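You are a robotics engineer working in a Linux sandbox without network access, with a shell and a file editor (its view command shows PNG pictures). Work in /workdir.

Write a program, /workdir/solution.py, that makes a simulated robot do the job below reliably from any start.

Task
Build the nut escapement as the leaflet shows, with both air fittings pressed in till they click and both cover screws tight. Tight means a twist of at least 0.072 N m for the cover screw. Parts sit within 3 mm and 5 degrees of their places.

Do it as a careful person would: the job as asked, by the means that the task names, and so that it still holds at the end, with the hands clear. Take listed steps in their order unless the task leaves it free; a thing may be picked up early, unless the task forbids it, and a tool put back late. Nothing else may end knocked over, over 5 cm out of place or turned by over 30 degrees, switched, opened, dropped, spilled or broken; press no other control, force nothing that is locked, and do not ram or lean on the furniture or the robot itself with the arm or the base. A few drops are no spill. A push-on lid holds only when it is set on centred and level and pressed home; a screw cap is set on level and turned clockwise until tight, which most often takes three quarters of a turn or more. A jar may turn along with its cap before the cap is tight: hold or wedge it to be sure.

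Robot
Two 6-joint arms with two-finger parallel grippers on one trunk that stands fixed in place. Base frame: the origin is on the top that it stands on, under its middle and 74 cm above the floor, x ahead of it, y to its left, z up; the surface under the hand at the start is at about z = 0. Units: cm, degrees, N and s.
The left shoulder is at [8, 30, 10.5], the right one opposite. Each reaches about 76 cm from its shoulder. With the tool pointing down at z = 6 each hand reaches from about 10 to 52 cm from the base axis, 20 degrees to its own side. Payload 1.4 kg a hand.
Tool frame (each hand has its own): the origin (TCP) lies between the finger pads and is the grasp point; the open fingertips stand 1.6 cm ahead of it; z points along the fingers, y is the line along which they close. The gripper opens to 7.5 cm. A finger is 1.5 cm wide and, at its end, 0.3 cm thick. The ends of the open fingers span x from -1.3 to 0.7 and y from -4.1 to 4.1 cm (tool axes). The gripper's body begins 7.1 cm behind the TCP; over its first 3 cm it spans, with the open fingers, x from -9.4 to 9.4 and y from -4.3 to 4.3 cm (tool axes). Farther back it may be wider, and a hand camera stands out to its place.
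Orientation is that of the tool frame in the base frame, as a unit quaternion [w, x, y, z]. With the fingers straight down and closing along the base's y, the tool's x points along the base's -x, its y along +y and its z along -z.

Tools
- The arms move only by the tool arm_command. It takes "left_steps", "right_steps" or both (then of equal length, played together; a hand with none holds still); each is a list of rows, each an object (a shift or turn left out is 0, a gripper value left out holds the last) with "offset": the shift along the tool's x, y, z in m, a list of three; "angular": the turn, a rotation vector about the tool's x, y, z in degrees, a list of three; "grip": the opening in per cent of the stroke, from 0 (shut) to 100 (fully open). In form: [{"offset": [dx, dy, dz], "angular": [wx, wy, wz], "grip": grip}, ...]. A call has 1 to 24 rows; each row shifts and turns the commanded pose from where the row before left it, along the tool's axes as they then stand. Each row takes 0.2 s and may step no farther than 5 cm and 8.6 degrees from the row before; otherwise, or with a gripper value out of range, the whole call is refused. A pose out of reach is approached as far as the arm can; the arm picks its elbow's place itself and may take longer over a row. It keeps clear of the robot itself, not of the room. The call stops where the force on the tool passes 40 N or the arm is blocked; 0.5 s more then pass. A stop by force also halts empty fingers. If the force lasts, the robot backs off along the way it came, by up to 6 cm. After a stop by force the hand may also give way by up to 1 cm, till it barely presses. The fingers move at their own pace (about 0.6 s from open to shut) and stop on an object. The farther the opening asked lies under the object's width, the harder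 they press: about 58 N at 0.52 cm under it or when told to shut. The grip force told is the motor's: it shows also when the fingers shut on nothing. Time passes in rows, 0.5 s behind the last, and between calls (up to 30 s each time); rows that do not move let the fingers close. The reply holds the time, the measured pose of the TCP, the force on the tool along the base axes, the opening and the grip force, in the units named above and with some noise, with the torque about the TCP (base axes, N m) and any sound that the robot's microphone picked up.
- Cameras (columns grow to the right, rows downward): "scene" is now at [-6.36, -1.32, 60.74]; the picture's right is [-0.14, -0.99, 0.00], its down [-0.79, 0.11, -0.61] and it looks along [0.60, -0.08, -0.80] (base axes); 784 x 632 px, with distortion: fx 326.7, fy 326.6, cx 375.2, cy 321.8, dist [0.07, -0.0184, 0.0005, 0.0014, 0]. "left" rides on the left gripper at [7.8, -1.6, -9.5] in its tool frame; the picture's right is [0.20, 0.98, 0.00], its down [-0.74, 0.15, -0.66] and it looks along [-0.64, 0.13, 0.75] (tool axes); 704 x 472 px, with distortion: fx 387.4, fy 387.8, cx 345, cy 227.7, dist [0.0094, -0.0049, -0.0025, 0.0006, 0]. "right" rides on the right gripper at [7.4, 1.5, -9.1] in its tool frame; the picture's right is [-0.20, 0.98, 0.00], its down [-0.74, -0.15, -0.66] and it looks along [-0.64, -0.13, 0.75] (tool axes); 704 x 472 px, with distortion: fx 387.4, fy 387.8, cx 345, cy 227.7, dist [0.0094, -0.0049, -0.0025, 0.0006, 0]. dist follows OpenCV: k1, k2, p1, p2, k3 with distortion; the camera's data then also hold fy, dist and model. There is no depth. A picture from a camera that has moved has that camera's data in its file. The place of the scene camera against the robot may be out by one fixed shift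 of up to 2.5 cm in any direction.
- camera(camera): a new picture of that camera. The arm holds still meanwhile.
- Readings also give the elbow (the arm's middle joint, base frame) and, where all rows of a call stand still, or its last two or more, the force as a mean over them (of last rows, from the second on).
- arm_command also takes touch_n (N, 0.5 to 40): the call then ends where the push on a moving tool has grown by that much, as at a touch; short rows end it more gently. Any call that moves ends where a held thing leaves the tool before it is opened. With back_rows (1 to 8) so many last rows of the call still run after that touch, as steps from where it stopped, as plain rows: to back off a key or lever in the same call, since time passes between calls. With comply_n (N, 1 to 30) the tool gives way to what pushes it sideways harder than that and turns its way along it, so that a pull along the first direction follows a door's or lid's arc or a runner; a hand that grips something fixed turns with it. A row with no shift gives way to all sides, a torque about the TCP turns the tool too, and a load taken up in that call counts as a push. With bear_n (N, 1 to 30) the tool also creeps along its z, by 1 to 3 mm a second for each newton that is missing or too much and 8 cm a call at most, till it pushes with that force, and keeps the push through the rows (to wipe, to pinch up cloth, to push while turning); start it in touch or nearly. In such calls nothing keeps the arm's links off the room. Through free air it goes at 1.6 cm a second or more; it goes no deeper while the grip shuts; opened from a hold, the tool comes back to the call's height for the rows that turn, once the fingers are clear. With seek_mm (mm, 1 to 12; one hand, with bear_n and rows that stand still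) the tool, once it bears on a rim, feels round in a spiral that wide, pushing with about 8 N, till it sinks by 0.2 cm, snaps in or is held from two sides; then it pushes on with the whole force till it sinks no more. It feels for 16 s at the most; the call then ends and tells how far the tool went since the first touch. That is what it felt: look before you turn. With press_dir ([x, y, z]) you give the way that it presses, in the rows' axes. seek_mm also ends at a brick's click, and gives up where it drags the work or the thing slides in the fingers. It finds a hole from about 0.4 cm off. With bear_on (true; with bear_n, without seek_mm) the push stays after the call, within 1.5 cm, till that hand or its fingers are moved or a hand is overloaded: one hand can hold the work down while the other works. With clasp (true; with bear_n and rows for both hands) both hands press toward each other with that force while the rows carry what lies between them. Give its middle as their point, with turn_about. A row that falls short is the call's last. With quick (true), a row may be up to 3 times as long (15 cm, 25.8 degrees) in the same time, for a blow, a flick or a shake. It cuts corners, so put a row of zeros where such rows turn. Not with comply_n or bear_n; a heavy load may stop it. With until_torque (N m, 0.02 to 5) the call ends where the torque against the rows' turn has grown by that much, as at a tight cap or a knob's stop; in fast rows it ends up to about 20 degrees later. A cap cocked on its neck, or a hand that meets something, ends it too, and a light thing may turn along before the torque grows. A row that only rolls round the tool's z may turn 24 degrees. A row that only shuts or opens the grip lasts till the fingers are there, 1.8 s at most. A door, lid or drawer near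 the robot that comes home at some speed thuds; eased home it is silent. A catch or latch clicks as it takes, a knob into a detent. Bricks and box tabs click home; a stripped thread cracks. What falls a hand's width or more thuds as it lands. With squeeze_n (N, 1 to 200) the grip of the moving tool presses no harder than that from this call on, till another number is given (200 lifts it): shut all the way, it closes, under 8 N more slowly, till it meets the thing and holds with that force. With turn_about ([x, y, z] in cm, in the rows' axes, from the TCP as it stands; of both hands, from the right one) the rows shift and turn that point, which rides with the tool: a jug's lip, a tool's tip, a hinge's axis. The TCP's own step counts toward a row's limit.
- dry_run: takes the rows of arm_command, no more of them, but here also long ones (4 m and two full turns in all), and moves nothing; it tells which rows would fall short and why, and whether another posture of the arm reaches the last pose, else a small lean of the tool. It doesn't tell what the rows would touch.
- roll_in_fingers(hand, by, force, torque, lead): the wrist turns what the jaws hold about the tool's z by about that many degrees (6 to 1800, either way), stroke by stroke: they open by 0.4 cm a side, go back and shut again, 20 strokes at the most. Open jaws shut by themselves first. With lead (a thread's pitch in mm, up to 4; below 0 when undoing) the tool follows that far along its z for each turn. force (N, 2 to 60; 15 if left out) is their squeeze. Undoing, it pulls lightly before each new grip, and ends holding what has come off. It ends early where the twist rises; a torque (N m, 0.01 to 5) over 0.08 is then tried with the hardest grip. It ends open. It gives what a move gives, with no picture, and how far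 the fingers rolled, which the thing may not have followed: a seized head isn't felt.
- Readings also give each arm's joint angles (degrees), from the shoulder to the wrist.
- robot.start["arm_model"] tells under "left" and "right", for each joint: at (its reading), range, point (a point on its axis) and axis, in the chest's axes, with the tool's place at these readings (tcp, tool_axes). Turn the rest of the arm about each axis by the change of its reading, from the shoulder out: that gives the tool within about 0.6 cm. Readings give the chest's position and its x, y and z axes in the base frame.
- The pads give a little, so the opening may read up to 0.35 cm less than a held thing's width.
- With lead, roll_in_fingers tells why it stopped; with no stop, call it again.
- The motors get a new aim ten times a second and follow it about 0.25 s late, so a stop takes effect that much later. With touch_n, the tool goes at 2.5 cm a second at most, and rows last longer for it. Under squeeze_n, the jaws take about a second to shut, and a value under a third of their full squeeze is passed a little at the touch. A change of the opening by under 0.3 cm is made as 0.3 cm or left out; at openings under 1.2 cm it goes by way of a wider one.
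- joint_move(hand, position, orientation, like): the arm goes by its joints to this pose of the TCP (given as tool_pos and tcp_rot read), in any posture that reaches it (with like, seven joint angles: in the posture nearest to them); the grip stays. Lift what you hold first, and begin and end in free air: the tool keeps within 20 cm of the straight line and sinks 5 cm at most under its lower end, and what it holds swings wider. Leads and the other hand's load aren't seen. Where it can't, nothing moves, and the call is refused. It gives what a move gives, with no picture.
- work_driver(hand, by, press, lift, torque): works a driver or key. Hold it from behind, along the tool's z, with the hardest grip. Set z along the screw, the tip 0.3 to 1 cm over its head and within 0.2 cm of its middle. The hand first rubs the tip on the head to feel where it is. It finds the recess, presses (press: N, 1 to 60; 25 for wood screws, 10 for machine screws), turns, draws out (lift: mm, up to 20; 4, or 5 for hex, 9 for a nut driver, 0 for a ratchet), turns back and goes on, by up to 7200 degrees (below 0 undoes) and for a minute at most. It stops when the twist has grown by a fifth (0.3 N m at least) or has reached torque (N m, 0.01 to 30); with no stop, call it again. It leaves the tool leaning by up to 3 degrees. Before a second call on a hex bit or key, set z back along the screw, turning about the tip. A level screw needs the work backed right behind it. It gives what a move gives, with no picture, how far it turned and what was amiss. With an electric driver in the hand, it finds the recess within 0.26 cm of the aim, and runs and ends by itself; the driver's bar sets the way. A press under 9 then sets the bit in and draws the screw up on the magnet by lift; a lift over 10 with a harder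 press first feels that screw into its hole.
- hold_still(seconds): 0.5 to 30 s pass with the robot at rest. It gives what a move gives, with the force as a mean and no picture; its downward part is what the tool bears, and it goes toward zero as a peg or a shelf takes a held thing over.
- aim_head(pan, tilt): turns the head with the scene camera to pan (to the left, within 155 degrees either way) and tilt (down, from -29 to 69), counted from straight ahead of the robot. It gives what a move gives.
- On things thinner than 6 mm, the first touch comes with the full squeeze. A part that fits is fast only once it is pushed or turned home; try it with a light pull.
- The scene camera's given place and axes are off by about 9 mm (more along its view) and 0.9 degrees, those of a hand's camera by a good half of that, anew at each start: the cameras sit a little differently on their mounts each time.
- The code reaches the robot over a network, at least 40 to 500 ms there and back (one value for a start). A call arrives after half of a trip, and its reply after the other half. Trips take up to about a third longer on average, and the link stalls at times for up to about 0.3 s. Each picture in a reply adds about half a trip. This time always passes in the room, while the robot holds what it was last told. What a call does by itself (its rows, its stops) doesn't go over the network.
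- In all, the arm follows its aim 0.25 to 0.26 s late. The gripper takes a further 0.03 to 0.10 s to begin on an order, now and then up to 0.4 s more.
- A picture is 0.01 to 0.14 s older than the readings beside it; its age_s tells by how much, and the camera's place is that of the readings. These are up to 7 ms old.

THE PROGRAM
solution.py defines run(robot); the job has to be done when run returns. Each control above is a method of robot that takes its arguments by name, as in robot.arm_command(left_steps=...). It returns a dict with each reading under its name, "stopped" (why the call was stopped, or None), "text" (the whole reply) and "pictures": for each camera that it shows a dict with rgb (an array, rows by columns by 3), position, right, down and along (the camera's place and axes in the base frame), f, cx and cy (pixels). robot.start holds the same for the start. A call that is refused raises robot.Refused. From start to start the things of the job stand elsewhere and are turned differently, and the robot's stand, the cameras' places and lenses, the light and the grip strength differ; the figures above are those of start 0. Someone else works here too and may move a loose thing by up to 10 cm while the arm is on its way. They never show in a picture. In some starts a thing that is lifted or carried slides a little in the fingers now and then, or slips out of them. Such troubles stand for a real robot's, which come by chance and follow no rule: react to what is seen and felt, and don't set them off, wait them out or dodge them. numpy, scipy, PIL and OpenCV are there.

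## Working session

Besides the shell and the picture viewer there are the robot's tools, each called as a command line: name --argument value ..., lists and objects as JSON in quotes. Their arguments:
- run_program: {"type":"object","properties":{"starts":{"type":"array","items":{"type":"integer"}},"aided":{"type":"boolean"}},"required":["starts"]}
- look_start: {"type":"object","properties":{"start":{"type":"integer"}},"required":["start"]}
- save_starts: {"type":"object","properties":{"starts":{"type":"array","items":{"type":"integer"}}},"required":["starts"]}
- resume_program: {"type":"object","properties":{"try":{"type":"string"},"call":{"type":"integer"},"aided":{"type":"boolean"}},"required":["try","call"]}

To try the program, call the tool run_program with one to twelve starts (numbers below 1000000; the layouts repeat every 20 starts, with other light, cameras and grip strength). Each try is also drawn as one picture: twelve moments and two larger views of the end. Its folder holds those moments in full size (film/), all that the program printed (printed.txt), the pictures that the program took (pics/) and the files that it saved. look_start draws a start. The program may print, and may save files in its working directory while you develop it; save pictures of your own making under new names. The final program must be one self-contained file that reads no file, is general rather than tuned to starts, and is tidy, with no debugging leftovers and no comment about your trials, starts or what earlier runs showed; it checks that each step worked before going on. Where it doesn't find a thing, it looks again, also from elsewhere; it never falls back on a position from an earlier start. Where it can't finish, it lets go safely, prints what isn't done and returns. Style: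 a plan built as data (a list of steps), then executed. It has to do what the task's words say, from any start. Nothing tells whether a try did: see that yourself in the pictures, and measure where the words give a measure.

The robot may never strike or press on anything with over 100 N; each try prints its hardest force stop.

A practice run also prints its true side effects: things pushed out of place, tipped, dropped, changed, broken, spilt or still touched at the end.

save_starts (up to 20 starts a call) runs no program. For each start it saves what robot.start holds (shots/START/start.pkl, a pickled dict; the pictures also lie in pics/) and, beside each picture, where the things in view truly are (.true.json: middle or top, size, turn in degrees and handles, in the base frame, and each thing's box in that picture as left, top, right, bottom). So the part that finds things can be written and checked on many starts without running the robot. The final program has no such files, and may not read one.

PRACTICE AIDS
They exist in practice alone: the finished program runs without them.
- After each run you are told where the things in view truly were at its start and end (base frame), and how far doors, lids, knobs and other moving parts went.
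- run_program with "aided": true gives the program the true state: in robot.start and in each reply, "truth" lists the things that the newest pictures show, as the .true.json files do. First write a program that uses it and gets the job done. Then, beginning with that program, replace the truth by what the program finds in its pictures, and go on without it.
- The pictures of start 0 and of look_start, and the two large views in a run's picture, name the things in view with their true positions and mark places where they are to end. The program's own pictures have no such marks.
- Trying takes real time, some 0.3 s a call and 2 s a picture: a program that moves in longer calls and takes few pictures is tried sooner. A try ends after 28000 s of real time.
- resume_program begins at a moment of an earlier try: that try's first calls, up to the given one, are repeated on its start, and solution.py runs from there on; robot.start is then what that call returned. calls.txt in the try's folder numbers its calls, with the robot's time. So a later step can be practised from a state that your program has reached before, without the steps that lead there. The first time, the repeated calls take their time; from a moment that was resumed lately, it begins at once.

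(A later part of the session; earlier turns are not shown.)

```bash
cd /workdir/dev; cat e_world.py
```

```text
from c_vision import *
from d_arm import *


# ---------------------------------------------------------------------------
# The things of the job
# ---------------------------------------------------------------------------

UPRIGHT, ON_REST = np.eye(4), shift(z=1.2)
ON_SIDE = [turn(axis, angle) for axis in (Y, X) for angle in (90, -90)]


def raised(poses, height):
    return shift(z=height) @ poses


def lying(shape, tipped):
    return shift(z=-apply(tipped, shape.corners)[:, 2].min()) @ tipped


def in_stance(shape, placed, stance):
    """The pose in that stance that is most like the given one."""
    middle = apply(placed, shape.middle)
    return flat(*middle[:2], yaw=yaw_of(placed @ inverse(stance))) @ shift(*-apply(stance, shape.middle)[:2]) @ stance


def within(point, reach):
    return lambda spot, margin: norm((spot - point)[:2]) < reach + margin


class Thing:
    """'period' is the turn about its own z that changes nothing. 'stances' are its usual ways to lie, 'tips' rare ones."""

    def __init__(self, name, shape, period, stances=(UPRIGHT,), tips=(), stands=True, weight=0.0):
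        self.name, self.shape, self.period, self.weight = name, shape, period, weight
        self.stances, self.odd_stances = stances, [lying(shape, tip) for tip in tips]
        self.stable = [UPRIGHT] * stands + [stance for stance in (*stances, *self.odd_stances) if tilt_of(stance) > 80]
        self.pose, self.stance, self.last_spot, self.on_base = None, None, None, None
        self.confirmed, self.lifted = False, False

    @property
    def fitted(self):
        return self.on_base is not None

    @property
    def middle(self):
        return apply(self.pose, self.shape.middle)

    @property
    def top(self):
        return apply(self.pose, self.shape.corners)[:, 2].max()

    def guess(self):
        """The pose, set exactly into the stance that it has; a round thing that lies anyhow is rolled like its stance."""
        if self.stance is None and self.period <= 60 and tilt_of(self.pose) > 45:
            return max((self.pose @ turn(Z, angle) for angle in range(0, 360, self.period)), key=lambda rolled: rolled[2, 1])
        return self.pose if self.stance is None else in_stance(self.shape, self.pose, self.stance)

    def nearest_turn(self, other):
        """Of the poses that are as good as its own, the one most like the other."""
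        turns = [self.pose @ turn(Z, angle) for angle in range(0, 360, self.period if self.period > 60 else 1)]
        return max(turns, key=lambda turned: np.trace(turned[:3, :3].T @ other[:3, :3]))

    def sink(self, base, depth):
        self.on_base = shift(z=-depth) @ self.on_base
        self.pose = base.pose @ self.on_base

    def forget(self):
        self.last_spot = self.middle if self.pose is not None else self.last_spot
        self.pose, self.on_base, self.confirmed = None, None, False


def make_things():
    """Large and boldly coloured things come first, so that they can't be taken for the small ones."""
    rail, fitting, screw = strip_shape(1.5, 0.97, [0], "grey"), fitting_shape(), screw_shape()
    on_flat, leaning = [lying(fitting, turn(X, 88))], [turn(Y, angle) for angle in (-11, 11, -22, 22)]
    things = [Thing("base", base_shape(), 360),
              Thing("leaflet", leaflet_shape(), 360),
              Thing("guide", guide_shape(), 180, tips=ON_SIDE[:1]),
              Thing("driver", driver_shape(), 360),
              Thing("plate", strip_shape(4.8, 0.77, span(1.65), "brass"), 180, (ON_REST, UPRIGHT), leaning[:1], weight=3.9),
              Thing("stand", stand_shape(), 360),
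              Thing("first rail", rail, 180, (ON_REST, UPRIGHT), ON_SIDE[2:3] + leaning[:1], weight=1.0),
              Thing("second rail", rail, 180, (ON_REST, UPRIGHT), ON_SIDE[2:3] + leaning[:1], weight=1.0),
              Thing("cover", cover_shape(), 360, (UPRIGHT, ON_REST), leaning + [turn(X, 15), turn(X, -15)]),
              Thing("plate rest", rest_shape(15.0), 180),
              Thing("cover rest", rest_shape(6.0), 180),
              Thing("holder", holder_shape(), 180),
              Thing("shuttle", shuttle_shape(), 360, tips=ON_SIDE[:2]),
              Thing("cylinder", cylinder_shape(), 360, tips=ON_SIDE[:2]),
              Thing("sensor", sensor_shape(), 60, tips=[turn(X, 92)]),
              Thing("first fitting", fitting, 60, on_flat, stands=False),
              Thing("second fitting", fitting, 60, on_flat, stands=False),
              Thing("first screw", screw, 10, [], [turn(X, 87)], stands=False),
              Thing("second screw", screw, 10, [], [turn(X, 87)], stands=False)]
    return {thing.name: thing for thing in things}


def arm_shape(arm, with_hand):
    """The mount and the links of an arm in the base frame, on the large side."""
    x, y, z = arm.shoulder
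    joints = [frame[:3, 3] for frame in link_frames(arm.shoulder, arm.links())]
    shape = Shape().box((x - 4.5, x + 4.5), (y - 11, y + 11), (0, 0.5), "dark").rod((x, y, 0), (x, y, z + 5), 6.0, "dark")
    for a, b, radius in zip(joints[1:3 + with_hand], joints[2:5], (5.0, 5.5, 4.5)):
        for start, end in itertools.pairwise(np.linspace(a - 3 * unit(b - a), b + 4 * unit(b - a), 4)):
            shape.rod(start, end, radius, "dark")
    return shape.add(hand_shape(round(arm.opening, 1)), arm.true_pose()) if with_hand else shape


# ---------------------------------------------------------------------------
# Keeping track of where the things are
# ---------------------------------------------------------------------------

GRIPPER_BODY_ROW = 385
NEAR = 11.0
LEVEL = spread_of(0.6, 0.6, 0.05, 0.35, 0.35, 6.0)
LOOSE = spread_of(0.6, 0.6, 0.6, 6.0, 6.0, 6.0)
ANYHOW = spread_of(0.8, 0.8, 0.8, 13.0, 13.0, 8.0)
FIXED = spread_of(0.03, 0.03, 0.03, 0.1, 0.1, 0.08)
LEVELS = (0.5, 1.2, 1.8, 2.6, 3.5, 4.4)
TABLE = np.stack(np.meshgrid(np.arange(-2.0, 66.0), np.arange(-75.0, 76.0), [0.0], indexing="ij"), axis=-1)[:, :, 0]


class Shot:
    """A picture from an arm's camera or, with no arm, from the scene camera."""

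    def __init__(self, data, mat, errors, arms, arm=None):
        self.picture, self.errors, self.arm, self.stated = Picture(data, mat), errors, arm, stated_pose(data)
        self.screens = []
        if arm:
            self.links, self.picture.blind[GRIPPER_BODY_ROW:] = arm.links(), 1
            self.screens.append((jaws_shape(round(arm.opening, 2)), inverse(arm.camera)))
            if arm.held:
                self.screens.append((arm.held.thing.shape, inverse(arm.camera) @ arm.held.pose))
        for other in arms:
            self.picture.blind |= self.picture.silhouette(arm_shape(other, other is not arm), inverse(self.camera()), 2)
        self.blind = np.max([self.picture.blind] + [self.picture.silhouette(*screen, 2) for screen in self.screens], axis=0)
        self.slopes = errors.slopes(self.camera)

    def camera(self, values=None):
        values = self.errors.values if values is None else values
        if self.arm:
            return self.arm.true_pose(self.links, values) @ self.arm.camera
        return self.stated @ from_twist(values[ERRORS["scene"]])


class Sighting:
    """The fit of a shape that should lie at the guess, give or take the freedom and the errors."""

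    def __init__(self, shot, view, guess, freedom, tries=1, start=None, stance=None, is_base=False):
        self.shot, self.view, self.stance, back = shot, view, stance, inverse(shot.camera())
        self.expected = back @ guess
        self.slopes = -carrier(self.expected) @ shot.slopes
        if is_base:
            self.slopes[:, ERRORS["base"]] = np.eye(6)[:, [0, 1, 5]]
        self.prior = self.slopes @ shot.errors.spread @ self.slopes.T + freedom
        if start is None:
            self.match = best_fit([view], self.expected, self.prior, tries)
        else:
            self.match = fit([view], back @ start, self.expected, self.prior, 0.5 * view.scale(back @ start))
        self.change = twist_of(inverse(self.expected) @ self.match.seen)
        self.inner, self.outer, self.palest = view.colouring(self.match.seen)
        self.near = view.scale(self.match.seen) > NEAR
        self.score = 0.55 * self.match.support + 0.33 * self.inner + 0.12 * self.outer
        self.merit = self.score * (0.75 + 0.25 * self.match.in_sight)
        self.good = self.score > 0.68 and self.inner > 0.4 and self.match.in_sight > 0.3 and self.palest >= 0.2 * self.near
        self.clear = self.good and self.score > 0.76 and self.match.support > (0.83 if view.shape.radius > 3 else 0.7)

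    @property
    def pose(self):
        return self.shot.camera() @ self.match.seen

    def teach(self):
        self.shot.errors.update(self.slopes, self.prior, self.change, self.match.spread)


def planar(freedom, placed):
    """A spread that is told along the table's axes, in the axes of a thing placed so."""
    return carried(freedom, pose(matrix=placed[:3, :3]))


class World:
    def __init__(self, robot):
        self.robot, self.errors, self.things = robot, Errors(), make_things()
        self.arms = [Arm(robot, side, self.errors) for side in ("left", "right")]
        self.base, self.leaflet, self.base_anchor = self.things["base"], self.things["leaflet"], None
        self.holder, self.screws = self.things["holder"], [self.things["first screw"], self.things["second screw"]]
        self.mats = {name: mat_tone(data["rgb"]) for name, data in robot.start["pictures"].items()}
        self.bare = np.zeros(TABLE.shape[:2], bool)

    def known(self, *without):
        return [thing for thing in self.things.values() if thing.pose is not None and thing not in without]

    def view(self, shot, thing, placed):
        back = inverse(shot.camera())
        eye, middle = shot.camera()[:3, 3], apply(placed, thing.shape.middle)
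        screens = [(other.shape, back @ other.pose) for other in self.known(thing)
                   if norm(np.cross(other.middle - eye, unit(middle - eye))) < other.shape.radius + thing.shape.radius]
        return View(shot.picture, thing.shape, shot.screens + screens)

    def taken(self, shot, *without):
        back = inverse(shot.camera())
        layers = [shot.picture.silhouette(thing.shape, back @ thing.pose, 1) for thing in self.known(*without)]
        return np.max(layers + [shot.blind], axis=0)

    def map_table(self, shot):
        """Notes where the picture shows the bare mat."""
        points = apply(inverse(shot.camera()), TABLE.reshape(-1, 3))
        pixels = shot.picture.project(points)
        shown = shot.picture.shows(pixels) & (shot.picture.at(shot.blind, pixels) == 0) & (points[:, 2] > 0.3 * np.linalg.norm(points, axis=1))
        bare = shot.picture.at(shot.picture.colours[COLOUR_INDEX["mat"]], pixels) > 0.3
        shown &= bare | (shot.picture.at(self.taken(shot), pixels) == 0)
        self.bare = np.where(shown, bare, self.bare.ravel()).reshape(self.bare.shape)

    def on_table(self, spot, margin):
        ys = TABLE[0, self.bare.sum(axis=0) > 10, 1]
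        return 3 - margin < spot[0] < 68 + margin and ys.min() + 3 - margin < spot[1] < ys.max() - 3 + margin

    def gaps(self, thing, placed):
        """How far each point of a thing placed so is from the table and the other things."""
        points = apply(placed, thing.shape.skin[0])
        others = [other for other in self.known(thing) if norm(other.middle - points[0]) < other.shape.radius + 2 * thing.shape.radius]
        return np.min([points[:, 2] + 0.3] + [other.shape.gap(apply(inverse(other.pose), points)) for other in others], axis=0)

    def clashes(self, thing, sighting):
        """Whether the sighting puts the thing partly inside another."""
        placed = sighting.pose if sighting.stance is None else in_stance(thing.shape, sighting.pose, sighting.stance)
        return (self.gaps(thing, placed) < -0.25).mean() > 0.1

    def believable(self, thing, sighting):
        bare_shank = thing not in self.screws or sighting.match.in_sight > 0.7 and sighting.match.support > 0.7
        return sighting.good and bare_shank and not self.clashes(thing, sighting) and sighting.view.borrowed(sighting.match.seen) < 0.45

    def sight(self, shot, thing, guess, stance):
        """Fits a thing in the stance guessed or, where that is clearly better, lying anyhow."""
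        view = self.view(shot, thing, guess)
        best = Sighting(shot, view, guess, LOOSE if stance is None else planar(LEVEL, guess), start=guess, stance=stance)
        if shot.arm and thing.shape.radius > 3 and best.score > 0.5:
            unfit = stance is None or self.clashes(thing, best)
            loose = Sighting(shot, view, best.pose, LOOSE, 4) if unfit or best.score < 0.88 else best
            best = loose if unfit or loose.merit > best.merit + 0.03 else best
        if best.stance is None:
            height = apply(best.pose, thing.shape.middle)[2]
            stance = min((*thing.stances, *thing.stable), key=lambda each: abs(apply(each, thing.shape.middle)[2] - height)
                         + norm(each[2, :3] - best.pose[2, :3]) * (thing.period > 60))
            guess = in_stance(thing.shape, best.pose, stance)
            level = Sighting(shot, view, guess, planar(LEVEL, guess), start=guess, stance=stance)
            if level.merit > best.merit - 0.03 and surprise(level.change, level.prior) < 30 and not self.clashes(thing, level):
                return level
        return best

    def search(self, shot, thing, allowed, stances):
        """The best sighting of a thing in one of the stances on the allowed part of the table, if there is a good one."""
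        search, options = Search(shot.picture, shot.camera(), self.taken(shot, thing), shot.blind), [(0.0, None)]
        for rank, stance in enumerate(stances):
            period = thing.period if tilt_of(stance) < 1 else 360
            for guess in search.candidates(thing.shape, stance, period, allowed, 4):
                sighting = self.sight(shot, thing, guess, None if 3 < tilt_of(stance) < 80 else stance)
                options.append((self.believable(thing, sighting) * (sighting.merit - 0.02 * (rank > 0)), sighting))
        return max(options, key=lambda option: option[0])[1]

    def search_on_top(self, shot, thing, allowed):
        """The best sighting of a thing that has fallen onto others and lies anyhow, if there is a clear one."""
        unlike = [other for other in self.known() if other.shape is not thing.shape]
        search, rough = Search(shot.picture, shot.camera(), self.taken(shot, thing, *unlike), shot.blind), []
        self.locate_base(shot, False)
        for level, stance in itertools.product(LEVELS, thing.stable):
            props = [within(other.middle, other.shape.radius + thing.shape.radius / 2)
                     for other in self.known(thing, self.leaflet) if other.top > level - 0.3]

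            def propped(spot, margin):
                return allowed(spot, margin) and any(prop(spot, margin) for prop in props)

            for guess in search.candidates(thing.shape, raised(stance, level), thing.period if stance is UPRIGHT else 360, propped, 2):
                rough.append(Sighting(shot, self.view(shot, thing, guess), guess, LOOSE, start=guess))
        for _ in range(2):
            rough = sorted(rough, key=lambda each: -each.merit - 0.1 * self.believable(thing, each))[:3]
            rough += [Sighting(shot, each.view, each.pose, ANYHOW, 10) for each in rough if not each.clear]
        return max((each for each in rough if each.near and each.clear and self.believable(thing, each)
                    and self.gaps(thing, each.pose).min() < 1.0), key=lambda each: each.merit, default=None)

    def seek(self, shot, thing, allowed, wanted, best=None):
        """Searches for a thing as it usually lies and, if it is wanted, in rarer and rarer ways till it shows clearly."""
        searches = [(0.02, self.search, thing.stances), (0.06, self.search, thing.odd_stances), (0.04, self.search_on_top)]
        if thing in self.screws and self.in_holder(shot, thing):
            return
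        for lead, search, *stances in searches[:1 + wanted * (1 + bool(shot.arm and thing.lifted))]:
            other = None if best and best.clear else search(shot, thing, allowed, *stances)
            if other and not (best and best.good and best.merit + lead > other.merit):
                best = other
        if best and best.good:
            self.accept(thing, best)
        else:
            thing.forget()

    def accept(self, thing, sighting):
        if sighting.shot.arm and sighting.stance is not None and sighting.score > 0.85 and thing.shape.radius > 3:
            sighting.teach()
        moved = thing.pose is None or norm((thing.pose - sighting.pose)[:3, 3]) > 0.7
        thing.pose, thing.stance, thing.confirmed = sighting.pose, sighting.stance, sighting.near
        if thing.stance is None and thing.period <= 60 and tilt_of(thing.pose) > 60:
            self.bring_to_rest(thing, sighting.shot)
        if thing is self.holder and moved:
            for screw, hole in zip(self.screws, self.holes()):
                screw.pose = screw.pose if screw.lifted else hole

    def bring_to_rest(self, thing, shot):
        """A picture hardly tells how far off a small thing is; it lies where it first touches something."""
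        ray = unit(thing.middle - shot.camera()[:3, 3])
        for placed in (shift(*ray * distance) @ thing.pose for distance in np.arange(-1.0, 1.2, 0.05)):
            if self.gaps(thing, placed).min() < 0.02 or apply(placed, thing.shape.corners)[:, 2].min() < 0:
                thing.pose = placed
                break

    def holes(self):
        return [self.holder.pose @ shift(x, 0, 0.45) for x in span(2.2)]

    def in_holder(self, shot, screw):
        """Whether the picture shows the screw standing in the holder."""
        if self.holder.pose is not None and self.in_sight(shot, self.holder):
            self.check(shot, self.holder, False)
        if self.holder.pose is not None and self.in_sight(shot, self.holder):
            spot = screw.last_spot if screw.pose is None else screw.middle
            for hole in sorted(self.holes(), key=lambda each: 0 if spot is None else norm(each[:3, 3] - spot)):
                stands, placed = self.shows(shot, screw, hole)
                if stands:
                    screw.pose, screw.stance, screw.confirmed = placed, None, False
                    return True
        return False

    def check(self, shot, thing, wanted=True):
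        """Looks whether a thing is still about where it was, and forgets it if not."""
        if thing.fitted:
            return self.locate_base(shot) and self.locate_fitted(shot, thing)
        sighting = self.sight(shot, thing, thing.guess(), thing.stance) if thing.confirmed else None
        self.seek(shot, thing, within(thing.middle, 3.0), wanted, sighting)

    def in_sight(self, shot, thing):
        seen = inverse(shot.camera()) @ thing.pose
        view = self.view(shot, thing, thing.pose)
        return view.scale(seen) > NEAR and view.edges(seen)[4] > 0.45

    def missing(self):
        held = [arm.held.thing for arm in self.arms if arm.held]
        return [thing for thing in self.things.values() if thing.pose is None and thing not in held]

    def find(self, shot, things, wanted=None):
        """Searches the whole picture, but for the spot where a closer look has already missed the thing."""
        for thing in things:
            missed = within(thing.last_spot, 2.0) if thing.last_spot is not None and not shot.arm else lambda *_: False
            if thing is wanted or thing not in self.screws:
                self.seek(shot, thing, lambda spot, margin: self.on_table(spot, margin) and not missed(spot, -margin), thing is wanted)

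    def review(self, shot, wanted=None):
        """Brings what is known of the loose things up to date with a hand camera's picture."""
        for thing in self.known(self.base, self.leaflet):
            if thing is wanted or not (thing.fitted or thing in self.screws) and self.in_sight(shot, thing):
                self.check(shot, thing, thing is wanted)
        self.find(shot, self.missing(), wanted)
        self.map_table(shot)

    def blank_spots(self):
        """Points to look at: those with the most table about them that is neither bare nor known come first."""
        blank = ~self.bare
        for thing in self.known():
            blank &= np.linalg.norm(TABLE - thing.middle, axis=2) > thing.shape.radius + 1
        spots = [np.array([x, self.base.middle[1] + y, 0.0]) for x in (16, 32, 47) for y in (-36, -18, 0, 18, 36)]
        return sorted(spots, key=lambda spot: -(blank & (np.abs(TABLE - spot).max(axis=2) < 9)).sum())

    # -- The base and what is on it -------------------------------------------

    def anchor_base(self, sighting):
        self.base_anchor = flat(*sighting.pose[:2, 3], yaw=yaw_of(sighting.pose))
        self.errors.values[ERRORS["base"]] = 0.0
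        self.errors.loosen("base", (4.0, 4.0, 5.0))
        self.take_base(self.sight_base(sighting.shot, sighting.pose))

    def base_guess(self):
        x, y, yaw = self.errors.values[ERRORS["base"]]
        return self.base_anchor @ flat(x, y, yaw=yaw)

    def sight_base(self, shot, start=None):
        guess = self.base_guess()
        return Sighting(shot, self.view(shot, self.base, guess), guess, FIXED, 1, start, is_base=True)

    def take_base(self, sighting):
        sighting.teach()
        self.base.pose = sighting.pose if sighting.shot.arm else self.base_guess()
        for thing in self.known():
            thing.pose = self.base.pose @ thing.on_base if thing.fitted else thing.pose

    def locate_base(self, shot, aimed_at=True):
        sighting = self.sight_base(shot)
        if aimed_at and (sighting.match.support < 0.72 or norm(sighting.change[:3]) > 0.8):
            search = Search(shot.picture, shot.camera(), shot.blind, shot.blind)
            starts = search.candidates(self.base.shape, UPRIGHT, 360, within(self.base.middle, 9.0), 4)
            sighting = max([sighting] + [self.sight_base(shot, start) for start in starts], key=lambda each: each.merit)
        found = sighting.match.support > 0.55 if aimed_at else sighting.match.support > 0.75 and sighting.match.in_sight > 0.4
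        if found:
            self.take_base(sighting)
        return found

    def locate_fitted(self, shot, thing):
        """Measures where within its play a fitted thing lies."""
        view = self.view(shot, thing, thing.pose)
        match = best_fit([view], inverse(shot.camera()) @ thing.pose, spread_of(0.04, 0.04, 0.02, 0.1, 0.1, 0.5))
        if match.support > 0.6:
            self.fix(thing, shot.camera() @ match.seen)

    def fix(self, thing, placed):
        thing.pose, thing.on_base = placed, inverse(self.base.pose) @ placed

    def shows(self, shot, thing, seat):
        """Whether the picture shows the thing in that seat, and else where near it; None if it isn't there."""
        view, back = self.view(shot, thing, seat), inverse(shot.camera())
        snug, loose = (best_fit([view], back @ seat, spread, tries) for spread, tries in
                       ((spread_of(0.05, 0.05, 0.03, 0.3, 0.3, 0.6 if thing.period > 60 else 20), 3),
                        (spread_of(0.2, 0.2, 0.6, 4.0, 4.0, 4.0 if thing.period > 60 else 20), 8)))
        if snug.support > max(loose.support - 0.1, 0.55) and norm(twist_of(inverse(back @ seat) @ snug.seen)[:3]) < 0.22:
            return True, shot.camera() @ snug.seen
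        return False, shot.camera() @ loose.seen if loose.support > 0.7 and view.colouring(loose.seen)[0] > 0.5 else None

    def sits(self, shot, thing, seats):
        """Whether the picture shows the thing in one of the seats; if so it counts as fitted."""
        seat = seats[0] if thing.pose is None else max(seats, key=lambda each: np.trace(each[:3, :3].T @ thing.pose[:3, :3]))
        fits, placed = self.shows(shot, thing, seat)
        thing.forget()
        thing.pose, thing.stance, thing.confirmed = placed, None, placed is not None
        if fits:
            self.fix(thing, placed)
        return fits
```

```bash
cd /workdir/dev; cat f_plan.py
```

```text
from e_world import *


# ---------------------------------------------------------------------------
# Room for the hand: ways through the air, viewpoints and grasps
# ---------------------------------------------------------------------------

FINGERTIP = 1.47
PAD = np.array([0.12, 0.0, FINGERTIP - 0.55])
TIP_CORNERS = np.array([(0.72, 0.0, FINGERTIP), (-0.46, 0.0, FINGERTIP)])
TIP_ROOM = 0.1
PICK_GAP, RELEASE_GAP, TURNING_GAP = 1.0, 0.6, 1.8
PARKED = np.array([52.0, -20.0, 118.0, 60.0, 0.0, 0.0])
SHOULDER = Shape().rod((0, 0, 0), (0, 0, 17), 4.6, "dark").box(span(4.8), span(11.3), (0, 0.8), "dark")
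MAST = Shape().rod((-4, 0, 0), (-4, 0, 4), 6.0, "dark").rod((-4, 0, 0), (-5, 0, 60), 3.0, "dark")


@functools.lru_cache(maxsize=None)
def hand_points(opening):
    """Points of the hand, and the room that each of them needs."""
    points = np.vstack([np.vstack([block.corners, block.skin(0.25 - 0.11 * block.corners[:, 2].mean())[0]])
                        for block in hand_shape(opening).blocks])
    return points, 0.08 + 0.065 * (FINGERTIP - points[:, 2])


class Room:
    """What stands in the way of one arm."""

    def __init__(self, world, arm):
        self.arm = arm
        self.tall = [(MAST, np.eye(4))] + [(SHOULDER, shift(*other.shoulder[:2])) for other in world.arms]
        self.things = world.known()
        self.tall += [(thing.shape, thing.pose) for thing in self.things if thing.name == "leaflet"]
        self.height = 1.3 + max([5.1] + [thing.top for thing in self.things if thing.name != "leaflet"])

    def ease(self, tool, opening, moved=None, moved_to=None):
        """How many times the room it needs the hand has, at the fingertips and farther up."""
        local, needs = hand_points(round(opening, 1))
        points = apply(tool, local)
        gaps = points[:, 2].copy()
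        for shape, placed in self.tall + [(thing.shape, moved_to if thing is moved else thing.pose) for thing in self.things]:
            near = np.linalg.norm(points - apply(placed, shape.middle), axis=1) < shape.radius + 3
            if near.any():
                gaps[near] = np.minimum(gaps[near], shape.gap(apply(inverse(placed), points[near])))
        return (gaps / needs).min(), (gaps / needs)[needs > 0.4].min()

    def outline(self):
        """The corners of the hand and of what it holds."""
        corners = hand_shape(round(self.arm.opening, 1)).corners
        held = self.arm.held
        return np.vstack([corners, apply(held.pose, held.thing.shape.corners)]) if held else corners

    def airy(self, tool, points):
        return all(shape.gap(apply(inverse(where) @ tool, points)).min() > 3.5 for shape, where in self.tall)

    def hover(self, tool):
        """Link angles that hold the tool over all things, as like that pose as the arm and the room allow."""
        corners, points = self.outline(), np.vstack([self.outline(), hand_points(STROKE)[0][::5]])
        outward = unit((tool[:3, 3] - self.arm.shoulder) * (1, 1, 0))
        for back in (0, 2, -2, 4, -4, 7, -7, 10, 15, 20):
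            tools = np.array([pose(tool[:3, 3] - back * outward, rotation(np.cross(outward, Z) * lean) @ tool[:3, :3])
                              for lean in range(0, 60, 3)])
            tools[:, 2, 3] += np.maximum(self.height - (tools[:, 2, :3] @ corners.T).min(axis=1) - tools[:, 2, 3], 0)
            links = self.arm.links_for(tools)
            links[:, 5] = np.clip(links[:, 5], JOINT_LOW[5] + 2, JOINT_HIGH[5] - 2)
            for index in np.flatnonzero(joint_margin(links) > 1.5)[:1]:
                if self.airy(tools[index], points):
                    return links[index]
        return PARKED * (self.arm.outward, 1, 1, 1, 1, 1)

    def way(self, start, goal):
        """Link angles on a way over all things from one hovering pose to another."""
        count = 1 + int(np.abs(goal - start)[:5].max() / 10)
        return [self.hover(self.arm.true_pose(links)) for links in np.linspace(start, goal, count + 1)[1:-1]] + [goal]

    def viewpoint(self, point, distance, roll=0.0, slant=0.0):
        """Link angles from which the camera has the point in view beside the fingers, and how poor that view is."""
        arm, options = self.arm, []
        azimuth = math.degrees(math.atan2(*(point - arm.shoulder)[1::-1]))
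        for lean, spin, farther in itertools.product((-20, -10, 0, 10, 20, 30), (0, 35, -35, 70, -70), (0.8, 1, 1.25, 1.6, 2)):
            facing = turn(Z, azimuth) @ turn(Y, 180 - lean) @ turn(Z, wrap(roll + spin))
            sight = (facing @ arm.camera)[:3, :3] @ unit((0, -0.17, 1))
            tool = shift(*(point - farther * distance * sight - (facing @ arm.camera)[:3, 3])) @ facing
            links = arm.links_for(tool)
            if joint_margin(links) > 2 and links[2] < 135 and apply(tool, self.outline())[:, 2].min() > self.height:
                options.append((abs(angle_between(sight, -Z) - slant) / 30 + abs(spin) / 70 + 3 * abs(math.log(farther)), len(options), tool))
        for cost, _, tool in sorted(options):
            if self.airy(tool, hand_points(STROKE)[0]):
                return arm.links_for(tool), cost
        return None, math.inf


class Grip:
    """Where the pads meet a thing, the direction in which they close, the width between them and how the thing
    moves as they do, all in its own frame."""

    def __init__(self, point, axis, width, cost=0.0, settling=UPRIGHT, floor=0.0):
        self.point, self.axis, self.width = np.array(point, float), np.array(axis, float), width
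        self.cost, self.settling, self.floor = cost, settling, floor


def round_grips(height, width, cost=0.0):
    return [Grip((0, 0, height), rotation(Z * angle) @ X, width, cost) for angle in range(0, 180, 15)]


def strip_grips(height, width):
    return [Grip((x, 0, height), Y, width, 0.25 * x * x) for x in (0, 2, -2, 4, -4)]


ONTO_EDGE = shift(z=2.4) @ turn(X, 2) @ shift(z=-2.4) @ turn(Z, 30)
GRIPS = {"plate": strip_grips(0.4, 4.8),
         "rail": strip_grips(0.5, 1.5),
         "cover": strip_grips(0.4, 4.8) + [Grip((2.6, 0, 1.3), axis, 1.88, 4.0, floor=0.77) for axis in (X, Y)],
         "guide": [Grip((0, y, 0.9), X, 2.0, abs(y)) for y in (0, 2, -2)] + [Grip((0, 0, 0.9), Y, 6.0, 1.0)],
         "shuttle": [Grip((0, 0.36, 2.5), X, 2.4), Grip((0, 0.36, 2.75), X, 2.4, 1.0), Grip((0, -2.75, 2.5), X, 2.4, 3.0),
                     Grip((0, 2.3, 0.5), X, 2.4, 3.0), Grip((0, -1.1, 1.9), Y, 4.4, 1.5)],
         "cylinder": [Grip((0, y, 1.7), X, 3.0, 1.5 * abs(y + 0.2)) for y in (-0.2, 1.2, -1.4)]
         + [Grip((x, 0, 1.6), Y, 4.4, 3.0) for x in span(1.4)],
         "sensor": round_grips(4.0, 1.36) + round_grips(2.8, 1.2, 2.5),
         "screw": round_grips(3.65, 0.88),
         "fitting": [Grip((0, 0, height), X, 1.28, 3 * abs(height - 1.6), ONTO_EDGE) for height in (1.6, 1.3, 1.9)]
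         + [Grip((aside, 0, 1.35), Z, 2.7, 1.0 + abs(aside)) for aside in (0, 0.35, -0.35)]}
TIPS, LEANS = (0, 10, -10, 20, -20, 30, -30, 40, -40, 50, -50), (0, 12, -12, 24, -24)


class Grasp:
    """One arm's hold on a thing: 'tool' is the pose of the tool in the thing's frame. It is 'square' if the pads lie flat."""

    def __init__(self, arm, grip, tool, cost=0.0, square=True):
        self.arm, self.grip, self.tool, self.cost, self.square = arm, grip, tool, cost, square


def grasps_of(thing, arms, placed, grips=None):
    """The grasps on a thing that lies so: its grips, each with the tool tipped and leaning by various angles."""
    up = placed[2, :3] if tilt_of(placed) > 45 else Z
    floor = (thing.shape.corners @ up).min()
    for grip, way, tip, lean in itertools.product(grips or GRIPS[thing.name.split()[-1]], (1, -1), TIPS, LEANS):
        if abs(grip.axis @ up) > 0.52 or lean and (abs(grip.axis @ up) > 0.2 or grip.width * abs(lean) > 60):
            continue
        down = unit(grip.axis * (grip.axis @ up) - up)
        axes = np.array([np.cross(way * grip.axis, down), way * grip.axis, down]).T @ rotation(X * lean) @ rotation(Y * tip)
        tool = pose(grip.point - axes @ PAD, axes)
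        for normal, level in ((up, floor), (Z, grip.floor)):
            lowest = (apply(tool, TIP_CORNERS) @ normal).min() - (grip.width + PICK_GAP) / 2 * abs(axes[:, 1] @ normal)
            tool[:3, 3] += normal * max(level + TIP_ROOM - lowest, 0.0) * (normal is up or tilt_of(placed) < 45)
        slid = max(apply(inverse(tool), grip.point)[2] - FINGERTIP + 0.1, 0.0)
        if slid < 0.25:
            for arm in arms:
                yield Grasp(arm, grip, tool, grip.cost + (tip / 28) ** 2 + abs(lean) / 3 + 10 * slid, lean == 0)


def circling(point, yaws):
    """Tool poses that point straight down, with the middle of the fingertips at that point."""
    return np.array([flat(*point, yaw) @ turn(Y, 180) @ shift(-PAD[0], 0, -FINGERTIP) for yaw in yaws])


class Planner:
    """Chooses grasps and spots. 'failed' lists the arms and link angles at which something went wrong."""

    def __init__(self, world):
        self.world, self.failed = world, []

    def rooms(self):
        return {arm: Room(self.world, arm) for arm in self.world.arms}

    def strain(self, arm, tools, rise=2.5):
        """What the joint limits and earlier failures cost at these tool poses and when lifting from them."""
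        links = arm.links_for(tools)
        margin = np.minimum(joint_margin(links), joint_margin(arm.links_for(raised(tools, rise))) + 2.0)
        costs = 8.0 / np.maximum(margin, 1.0) + np.maximum(links[..., 2] - 128, 0) / 8
        costs = costs + sum(4.0 * (np.abs(links - other).max(axis=-1) < 14) for each, other in self.failed if each is arm)
        return np.where((margin > 3.5) & (tools[..., 2, 2] < -0.5), costs, math.inf)

    def within_reach(self, thing, placed, grips=None):
        """The grasps on a thing placed so and their costs, the cheapest first."""
        options = []
        for arm in self.world.arms:
            grasps = list(grasps_of(thing, [arm], placed, grips))
            costs = self.strain(arm, placed @ np.array([grasp.tool for grasp in grasps]).reshape(-1, 4, 4))
            options += [(grasp.cost + cost, grasp) for cost, grasp in zip(costs, grasps) if cost < math.inf]
        return sorted(options, key=lambda option: option[0])

    def crowding(self, room, thing, grasp, placed, gap):
        tips, body = room.ease(placed @ grasp.tool, min(grasp.grip.width + gap, STROKE), thing, placed)
        return 2.0 / body if tips >= 1.0 else math.inf

    def pick_crowding(self, room, thing, grasp, placed):
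        roomy = self.crowding(room, thing, grasp, placed, PICK_GAP)
        return roomy if roomy < math.inf else 2.0 + self.crowding(room, thing, grasp, placed, RELEASE_GAP)

    def seat_cost(self, room, thing, grasp, seats, rise):
        """The cost of the best of the seats for that grasp, and its index."""
        tools = seats @ grasp.tool
        sight = (tools @ grasp.arm.camera)[:, 2, 2]
        costs = self.strain(grasp.arm, tools, rise) + 6.0 * np.maximum(sight + 0.6, 0)
        options = [(costs[index] + self.crowding(room, thing, grasp, seats[index], RELEASE_GAP), index)
                   for index in np.argsort(costs)[:8] if costs[index] < math.inf]
        return min(options, key=lambda option: option[0], default=(math.inf, 0))

    def next_move(self, thing, seats, rise):
        """A grasp and where it takes the thing: to one of the seats, or else to a spot on the table that leads there."""
        rooms, placed = self.rooms(), thing.guess()
        starts, best = [], (math.inf, None, None)
        for cost, grasp in self.within_reach(thing, placed):
            if cost > best[0] or len(starts) > 150:
                break
            cost += self.pick_crowding(rooms[grasp.arm], thing, grasp, placed)
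            starts += [(cost, grasp)] * bool(cost < math.inf)
            if grasp.square and cost < best[0]:
                more, index = self.seat_cost(rooms[grasp.arm], thing, grasp, seats, rise)
                best = min(best, (cost + more, grasp, seats[index]), key=lambda move: move[0])
        if best[0] > 7.0:
            staged = self.staging(thing, placed, sorted(starts, key=lambda start: start[0]), seats, rise)
            if staged[0] < best[0]:
                return staged[1], staged[2], False
        return best[1], best[2], True

    def better_hold(self, arm, seats, rise):
        """A spot on the table for the held thing, if its hold no longer suits its seats and a new one would."""
        thing, grasp = arm.held.thing, arm.held.grasp(arm)
        if self.seat_cost(Room(self.world, arm), thing, grasp, seats, rise)[0] < 8.0:
            return None
        return self.staging(thing, arm.true_pose() @ arm.held.pose, [(0.0, grasp)], seats, rise)[2]

    def from_above(self, thing, grips, spent):
        """The grasp on a standing thing that can press hardest on it; it closes another way than the spent ones."""
        rooms, placed, options = self.rooms(), thing.pose, []
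        for cost, grasp in self.within_reach(thing, placed, grips):
            if grasp.cost < 0.6:
                arm, links = grasp.arm, grasp.arm.links_for(placed @ grasp.tool)
                levers = joint_effects(arm.shoulder, links, apply(tool_pose(arm.shoulder, links), PAD))[2]
                cost += 3 * norm(levers / STIFFNESS) + sum(4 * (axis @ placed[:3, :3] @ grasp.grip.axis) ** 2 for axis in spent)
                options.append((cost, len(options), grasp))
        return next((grasp for _, _, grasp in sorted(options)
                     if self.crowding(rooms[grasp.arm], thing, grasp, placed, PICK_GAP) < math.inf), None)

    def stroke(self, thing, point):
        """The arm and the tool's yaws for the longest clockwise stroke about a screw whose head is to end at that point."""
        yaws = np.arange(360, -200, -8)
        tools, options = circling(point + 0.5 * Z, yaws), []
        for arm in self.world.arms:
            room, links = Room(self.world, arm), arm.links_for(tools)
            margins = np.minimum(joint_margin(links), joint_margin(arm.links_for(raised(tools, 2.5))) + 3)
            margins *= [margin > 5 and room.ease(tool, TURNING_GAP)[0] > 1 for margin, tool in zip(margins, tools)]
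            options += [(count + margins[first:first + count].min() / 5, arm, yaws[first:first + count])
                        for first in range(45) for count in (25, 19, 13, 7) if margins[first:first + count].min() > 5]
        return max(options, default=(0, None, None), key=lambda option: option[0])[1:]

    def staging(self, thing, placed, starts, seats, rise):
        """The cost, first grasp and spot for taking a thing to its seat by way of the table, as it lies or stood up."""
        rooms, best = self.rooms(), (math.inf, None, None)
        space = cv2.distanceTransform(np.pad(self.world.bare, 1).astype(np.uint8), cv2.DIST_L2, 5)[1:-1:2, 1:-1:2]
        spots, space = TABLE[::2, ::2][space > thing.shape.radius + 2], space[space > thing.shape.radius + 2]
        alike = int(np.argmax([stance[2, :3] @ placed[2, :3] for stance in thing.stable]))
        for stance in (thing.stable[index] for index in {0, alike}):
            stance = shift(*(-apply(stance, thing.shape.middle) * (1, 1, 0))) @ stance
            usable = [(cost, grasp) for cost, grasp in starts if (stance @ grasp.tool)[2, 2] < -0.6
                      and apply(stance @ grasp.tool, TIP_CORNERS)[:, 2].min() > 0.08][:10]
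            ends = [(grasp.cost + self.seat_cost(rooms[grasp.arm], thing, grasp, seats, rise)[0], grasp)
                    for grasp in grasps_of(thing, self.world.arms, stance) if usable and grasp.square and grasp.cost < 5]
            ends = sorted((end for end in ends if end[0] < math.inf), key=lambda end: end[0])[:8]
            if not ends or not len(spots):
                continue
            poses = np.repeat([[turn(Z, yaw) @ stance for yaw in range(0, 360, 20)]], len(spots), axis=0)
            poses[:, :, :3, 3] += spots[:, None]
            costs = (5.0 / (space - thing.shape.radius) + np.linalg.norm(spots - placed[:3, 3], axis=1) / 40)[:, None]
            first, second = (np.array([cost + self.strain(grasp.arm, poses @ grasp.tool) for cost, grasp in options])
                             for options in (usable, ends))
            costs = costs + first.min(axis=0) + second.min(axis=0)
            for index in zip(*np.unravel_index(np.argsort(costs, axis=None)[:300], costs.shape)):
                cost = costs[index]
                if cost + 1.0 < best[0]:
                    grasps = [options[table[:, index[0], index[1]].argmin()][1] for options, table in ((usable, first), (ends, second))]
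                    cost += sum(self.crowding(rooms[grasp.arm], thing, grasp, poses[index], PICK_GAP) for grasp in grasps)
                    best = min(best, (cost, grasps[0], poses[index]), key=lambda move: move[0])
        return best
```

```bash
cd /workdir/dev; sed -n 1,270p g_work.py
```

```text
from f_plan import *


# ---------------------------------------------------------------------------
# Looking, picking up and putting down
# ---------------------------------------------------------------------------

class Held:
    """A thing in the fingers; 'pose' is told in the tool frame."""

    FIRM = spread_of(0.08, 0.03, 0.06, 0.5, 1.5, 0.5)
    SLID = spread_of(0.5, 0.04, 0.4, 0.8, 10.0, 0.8)

    def __init__(self, thing, grip, held_pose):
        self.thing, self.grip, self.pose, self.settled, self.origin = thing, grip, held_pose, held_pose, thing.pose

    def grasp(self, arm):
        return Grasp(arm, self.grip, inverse(self.pose))

    def measure(self, shot):
        view, back = View(shot.picture, self.thing.shape, shot.screens[:1]), inverse(shot.arm.camera)
        from_pads = shift(*-PAD) @ self.settled
        rolling = spread_of(0, 0, 0, 0, 0, 8.0 * (self.thing.period <= 60))
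        match = best_fit([view], back @ self.settled, carried(self.FIRM, from_pads) + rolling)
        if match.support < 0.88:
            slid = best_fit([view], back @ self.settled, carried(self.SLID, from_pads) + rolling, 10)
            if slid.support > max(match.support + 0.04 + 5 / max(slid.count, 1), 0.6):
                match, self.settled = slid, shot.arm.camera @ slid.seen
        self.pose = shot.arm.camera @ match.seen
        shot.screens[1] = (self.thing.shape, match.seen)
        return view, match


class Worker:
    def __init__(self, robot):
        self.robot, self.world = robot, World(robot)
        self.planner, self.arms, self.trying = Planner(self.world), self.world.arms, []

    def begin(self):
        self.planner.failed, self.trying = [], []
        for arm in self.arms:
            arm.heard = ""

    def heard(self, sound):
        return any(sound in arm.heard for arm in self.arms)

    def holder(self):
        return next((arm for arm in self.arms if arm.held), None)

    def look(self, arm=None):
        name = arm.side if arm else "scene"
        picture = self.robot.camera(camera=name)["pictures"][name]
        if arm:
            arm.read_picture(picture)
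        return Shot(picture, self.world.mats[name], self.world.errors, self.arms, arm)

    def insist(self, arm, done):
        if arm.held and arm.opening < arm.held.grip.width - 0.55:
            raise Setback(f"the {arm.held.thing.name} slipped out of the fingers")
        if not done:
            raise Setback(f"the {arm.side} arm was stopped")

    def rise(self, arm, opening=None):
        """Lifts the hand straight up till it is over all things."""
        room, here = Room(self.world, arm), arm.true_pose()
        height = room.height - apply(here, room.outline())[:, 2].min()
        if height > 0.5:
            self.insist(arm, arm.glide(raised(here, min(height, 3.0)), 1.0))
            if height > 3.5:
                self.insist(arm, arm.travel([room.hover(arm.true_pose())], opening))

    def go(self, arm, links, opening=None):
        """Takes the hand over all things to a hovering pose, with the other arm out of the way."""
        for each in sorted(self.arms, key=lambda each: each is arm):
            goal = links if each is arm else PARKED * (each.outward, 1, 1, 1, 1, 1)
            if np.abs(each.links() - goal).max() > 3.0:
                self.rise(each)
                way = Room(self.world, each).way(each.links(), goal)
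                self.insist(each, each.travel(way, opening if each is arm else None))

    def descend(self, arm, goal, opening=None):
        """Takes the hovering hand over a pose in free air, and then down to it."""
        offset = (arm.true_pose() - goal)[:3, 3]
        if norm(offset[:2]) > 2.5 and offset[2] > 1.5:
            self.insist(arm, arm.glide(raised(goal, offset[2] - 1.0)))
        self.insist(arm, arm.glide(goal, opening=opening))

    def park(self):
        self.go(self.arms[0], PARKED)

    def look_at(self, point, distance, arms=None, roll=0.0, slant=0.0):
        """A picture of that point by the arm that has the best view of it, or None."""
        options = [(*Room(self.world, arm).viewpoint(point, distance, roll, slant), arm) for arm in arms or self.arms]
        links, _, arm = min(options, key=lambda option: option[1])
        if links is None:
            return None
        self.go(arm, links, STROKE)
        if arm.opening < STROKE - 0.2:
            arm.grip(STROKE)
        return self.look(arm)

    # -- Getting to know the robot and the table ------------------------------

    def calibrate_camera(self, arm):
        """Finds where the hand's camera truly sits from how it sees the fingers."""
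        views, expected = [], inverse(arm.camera)
        poses = [(0, 5, 95, 60, 0, 0), PARKED, (30, 0, 100, 55, 0, 40), PARKED]
        for links, opening in zip(poses, (STROKE, 2.5, 5.0, 1.5)):
            self.insist(arm, arm.travel([np.multiply(links, (arm.outward, 1, 1, 1, 1, 1))], opening))
            views.append(View(self.look(arm).picture, fingers_shape(round(arm.opening, 2))))
            if links is PARKED:
                match = best_fit(views, expected, carried(spread_of(0.35, 0.35, 0.9, 0.6, 0.6, 0.6), expected), 12)
                if match.support > 0.75:
                    break
        if match.support < 0.55:
            raise Setback(f"the {arm.side} camera doesn't show the fingers")
        arm.camera = inverse(match.seen)

    def scene_shots(self):
        """Pictures of the table with the arms out of the way: as the head stands, then turned aside."""
        self.park()
        for pan in (None, 30.0, -30.0):
            if pan is not None:
                self.robot.aim_head(pan=pan, tilt=55.0)
            shot = self.look()
            self.world.map_table(shot)
            yield shot

    def find_base(self):
        world = self.world
        world.base.pose = None
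        for shot in self.scene_shots():
            sighting = world.search(shot, world.base, world.on_table, [UPRIGHT])
            if sighting and sighting.score > 0.8:
                world.anchor_base(sighting)
                leaflet = world.things["leaflet"]
                world.find(shot, [leaflet])
                for arm, (roll, slant) in itertools.product(self.arms, ((-70, 0), (0, 60), (70, 0))):
                    near = self.look_at(world.base.middle, 23.0, [arm], roll, slant)
                    if near:
                        world.locate_base(near)
                leaflet.pose = None
                return shot
        raise Setback("the base is nowhere to be seen")

    def survey(self, step):
        for arm in self.arms:
            self.calibrate_camera(arm)
        self.world.find(self.find_base(), self.world.missing())
        self.sweep([thing for thing in self.world.missing() if thing.name != "leaflet"], 4)

    def sweep(self, wanted, most):
        """Takes the hands' cameras to the least known parts of the table till the wanted things have turned up."""
        for point in self.world.blank_spots()[:most]:
            if all(thing.pose is not None for thing in wanted):
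                break
            shot = self.look_at(point, 28.0)
            if shot:
                self.world.review(shot, wanted[0] if len(wanted) == 1 else None)

    def look_for(self, thing, spot, roll):
        shot = self.look_at(spot, 23.0, roll=roll, slant=20.0 * bool(roll))
        if shot:
            self.world.review(shot, thing)

    def find(self, thing):
        """Makes sure that the thing's place is known."""
        world = self.world
        for roll in VIEW_ROLLS:
            if thing.pose is None and thing.last_spot is not None:
                self.look_for(thing, thing.last_spot, roll)
        if thing.pose is None:
            for other in world.known(world.base):
                other.pose = other.pose if other.confirmed or other.fitted else None
            for shot in self.scene_shots():
                world.find(shot, world.missing(), thing)
                if thing.pose is not None:
                    break
        self.sweep([thing], 12)
        if thing.pose is None:
            raise Setback(f"the {thing.name} is nowhere to be seen")

    # -- Picking up -----------------------------------------------------------

    def take(self, thing, seats, rise):
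        """Looks at the thing from close by and picks it up. Returns the spot for it on the table, if it needs one."""
        grasp, rolls = None, list(VIEW_ROLLS)
        for _ in range(9):
            self.find(thing)
            planned = grasp
            grasp, spot, final = self.planner.next_move(thing, seats, rise)
            if grasp is None and not rolls:
                raise Setback(f"no grasp fits the {thing.name} where it lies")
            if grasp is None:
                self.look_for(thing, thing.middle, rolls.pop(0))
                continue
            arm, goal = grasp.arm, thing.guess() @ grasp.tool
            hover, self.trying = Room(self.world, arm).hover(goal), [(arm, arm.links_for(goal))]
            in_view = planned and thing.confirmed and planned.arm is arm and np.abs(hover - arm.links())[:5].max() < 15
            self.go(arm, hover, STROKE)
            if not in_view:
                self.world.review(self.look(arm), thing)
            elif arm.meets_robot(goal):
                self.planner.failed += 3 * self.trying
            else:
                self.close_on(thing, grasp)
                return None if final else spot
        raise Setback(f"the {thing.name} doesn't stay put")

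    def close_on(self, thing, grasp):
        arm, world = grasp.arm, self.world
        goal = thing.guess() @ grasp.tool
        opening = min(grasp.grip.width + PICK_GAP, STROKE)
        if Room(world, arm).ease(goal, opening)[0] < 1.0:
            opening = grasp.grip.width + RELEASE_GAP
        above = thing.top + 0.8 - apply(goal, TIP_CORNERS)[:, 2].min()
        self.descend(arm, raised(goal, above), min(opening + 1.5, STROKE))
        world.check(self.look(arm), thing)
        if thing.pose is None or norm(thing.pose[:3, 3] - (goal @ inverse(grasp.tool))[:3, 3]) > 1.0:
            raise Setback(f"the {thing.name} has moved")
        placed = thing.nearest_turn(goal @ inverse(grasp.tool))
        goal = placed @ grasp.tool
        self.insist(arm, arm.glide(raised(goal, above - 0.4), opening=opening))
        arm.trim(raised(goal, above - 0.4), PAD, np.array([0.1, 0.1, 0.3, 1.5, 1.5, 1.5]), 3)
        self.insist(arm, arm.glide(raised(goal, 0.05), 0.6))
        arm.trim(goal, PAD, np.array([0.08, 0.08, 0.06, 1.2, 1.2, 1.2]), 4)
        before = inverse(arm.true_pose()) @ placed
        arm.grip(0.0)
        arm.grip(0.0)
        if not -0.5 < arm.opening - grasp.grip.width < 0.25:
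            raise Setback(f"the fingers missed the {thing.name}")
        point, axis = apply(before, grasp.grip.point), before[:3, :3] @ grasp.grip.axis
        squared = shift(point[0], 0, point[2]) @ pose(matrix=swing(axis, np.sign(axis[1]) * Y)) @ shift(*-point) @ before
        arm.held = Held(thing, grasp.grip, squared @ grasp.grip.settling)
        thing.forget()
        arm.change_load()

    # -- Putting down ---------------------------------------------------------

    def carry(self, arm, placed):
        """Brings the held thing to that pose, which is in free air."""
        goal = placed @ inverse(arm.held.pose)
        self.rise(arm)
        self.go(arm, Room(self.world, arm).hover(goal))
        self.descend(arm, goal)

    def let_go(self, arm):
        held = arm.held
        held.thing.pose, held.thing.stance = arm.true_pose() @ held.pose, None
        arm.held = None
        arm.grip(min(held.grip.width + RELEASE_GAP, STROKE))
        arm.change_load()
        self.rise(arm)

    def set_down(self, arm, spot):
        thing = arm.held.thing
        self.carry(arm, raised(spot, 1.5))
        shot = self.look(arm)
        arm.held.measure(shot)
        goal = spot @ inverse(arm.held.pose)
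        self.insist(arm, arm.glide(raised(goal, 0.3), 0.7))
        self.insist(arm, arm.glide(raised(goal, -0.2), 0.3, free=False))
        self.let_go(arm)
        thing.pose, thing.stance, thing.confirmed = spot, None, False

    def fetch(self, step):
        """Picks the thing up, by way of the table if need be, in a grasp that can take it to its seat."""
        thing, arm = self.world.things[step.thing], self.holder()
        if arm:
            spot = self.planner.better_hold(arm, *self.goal(step))
```

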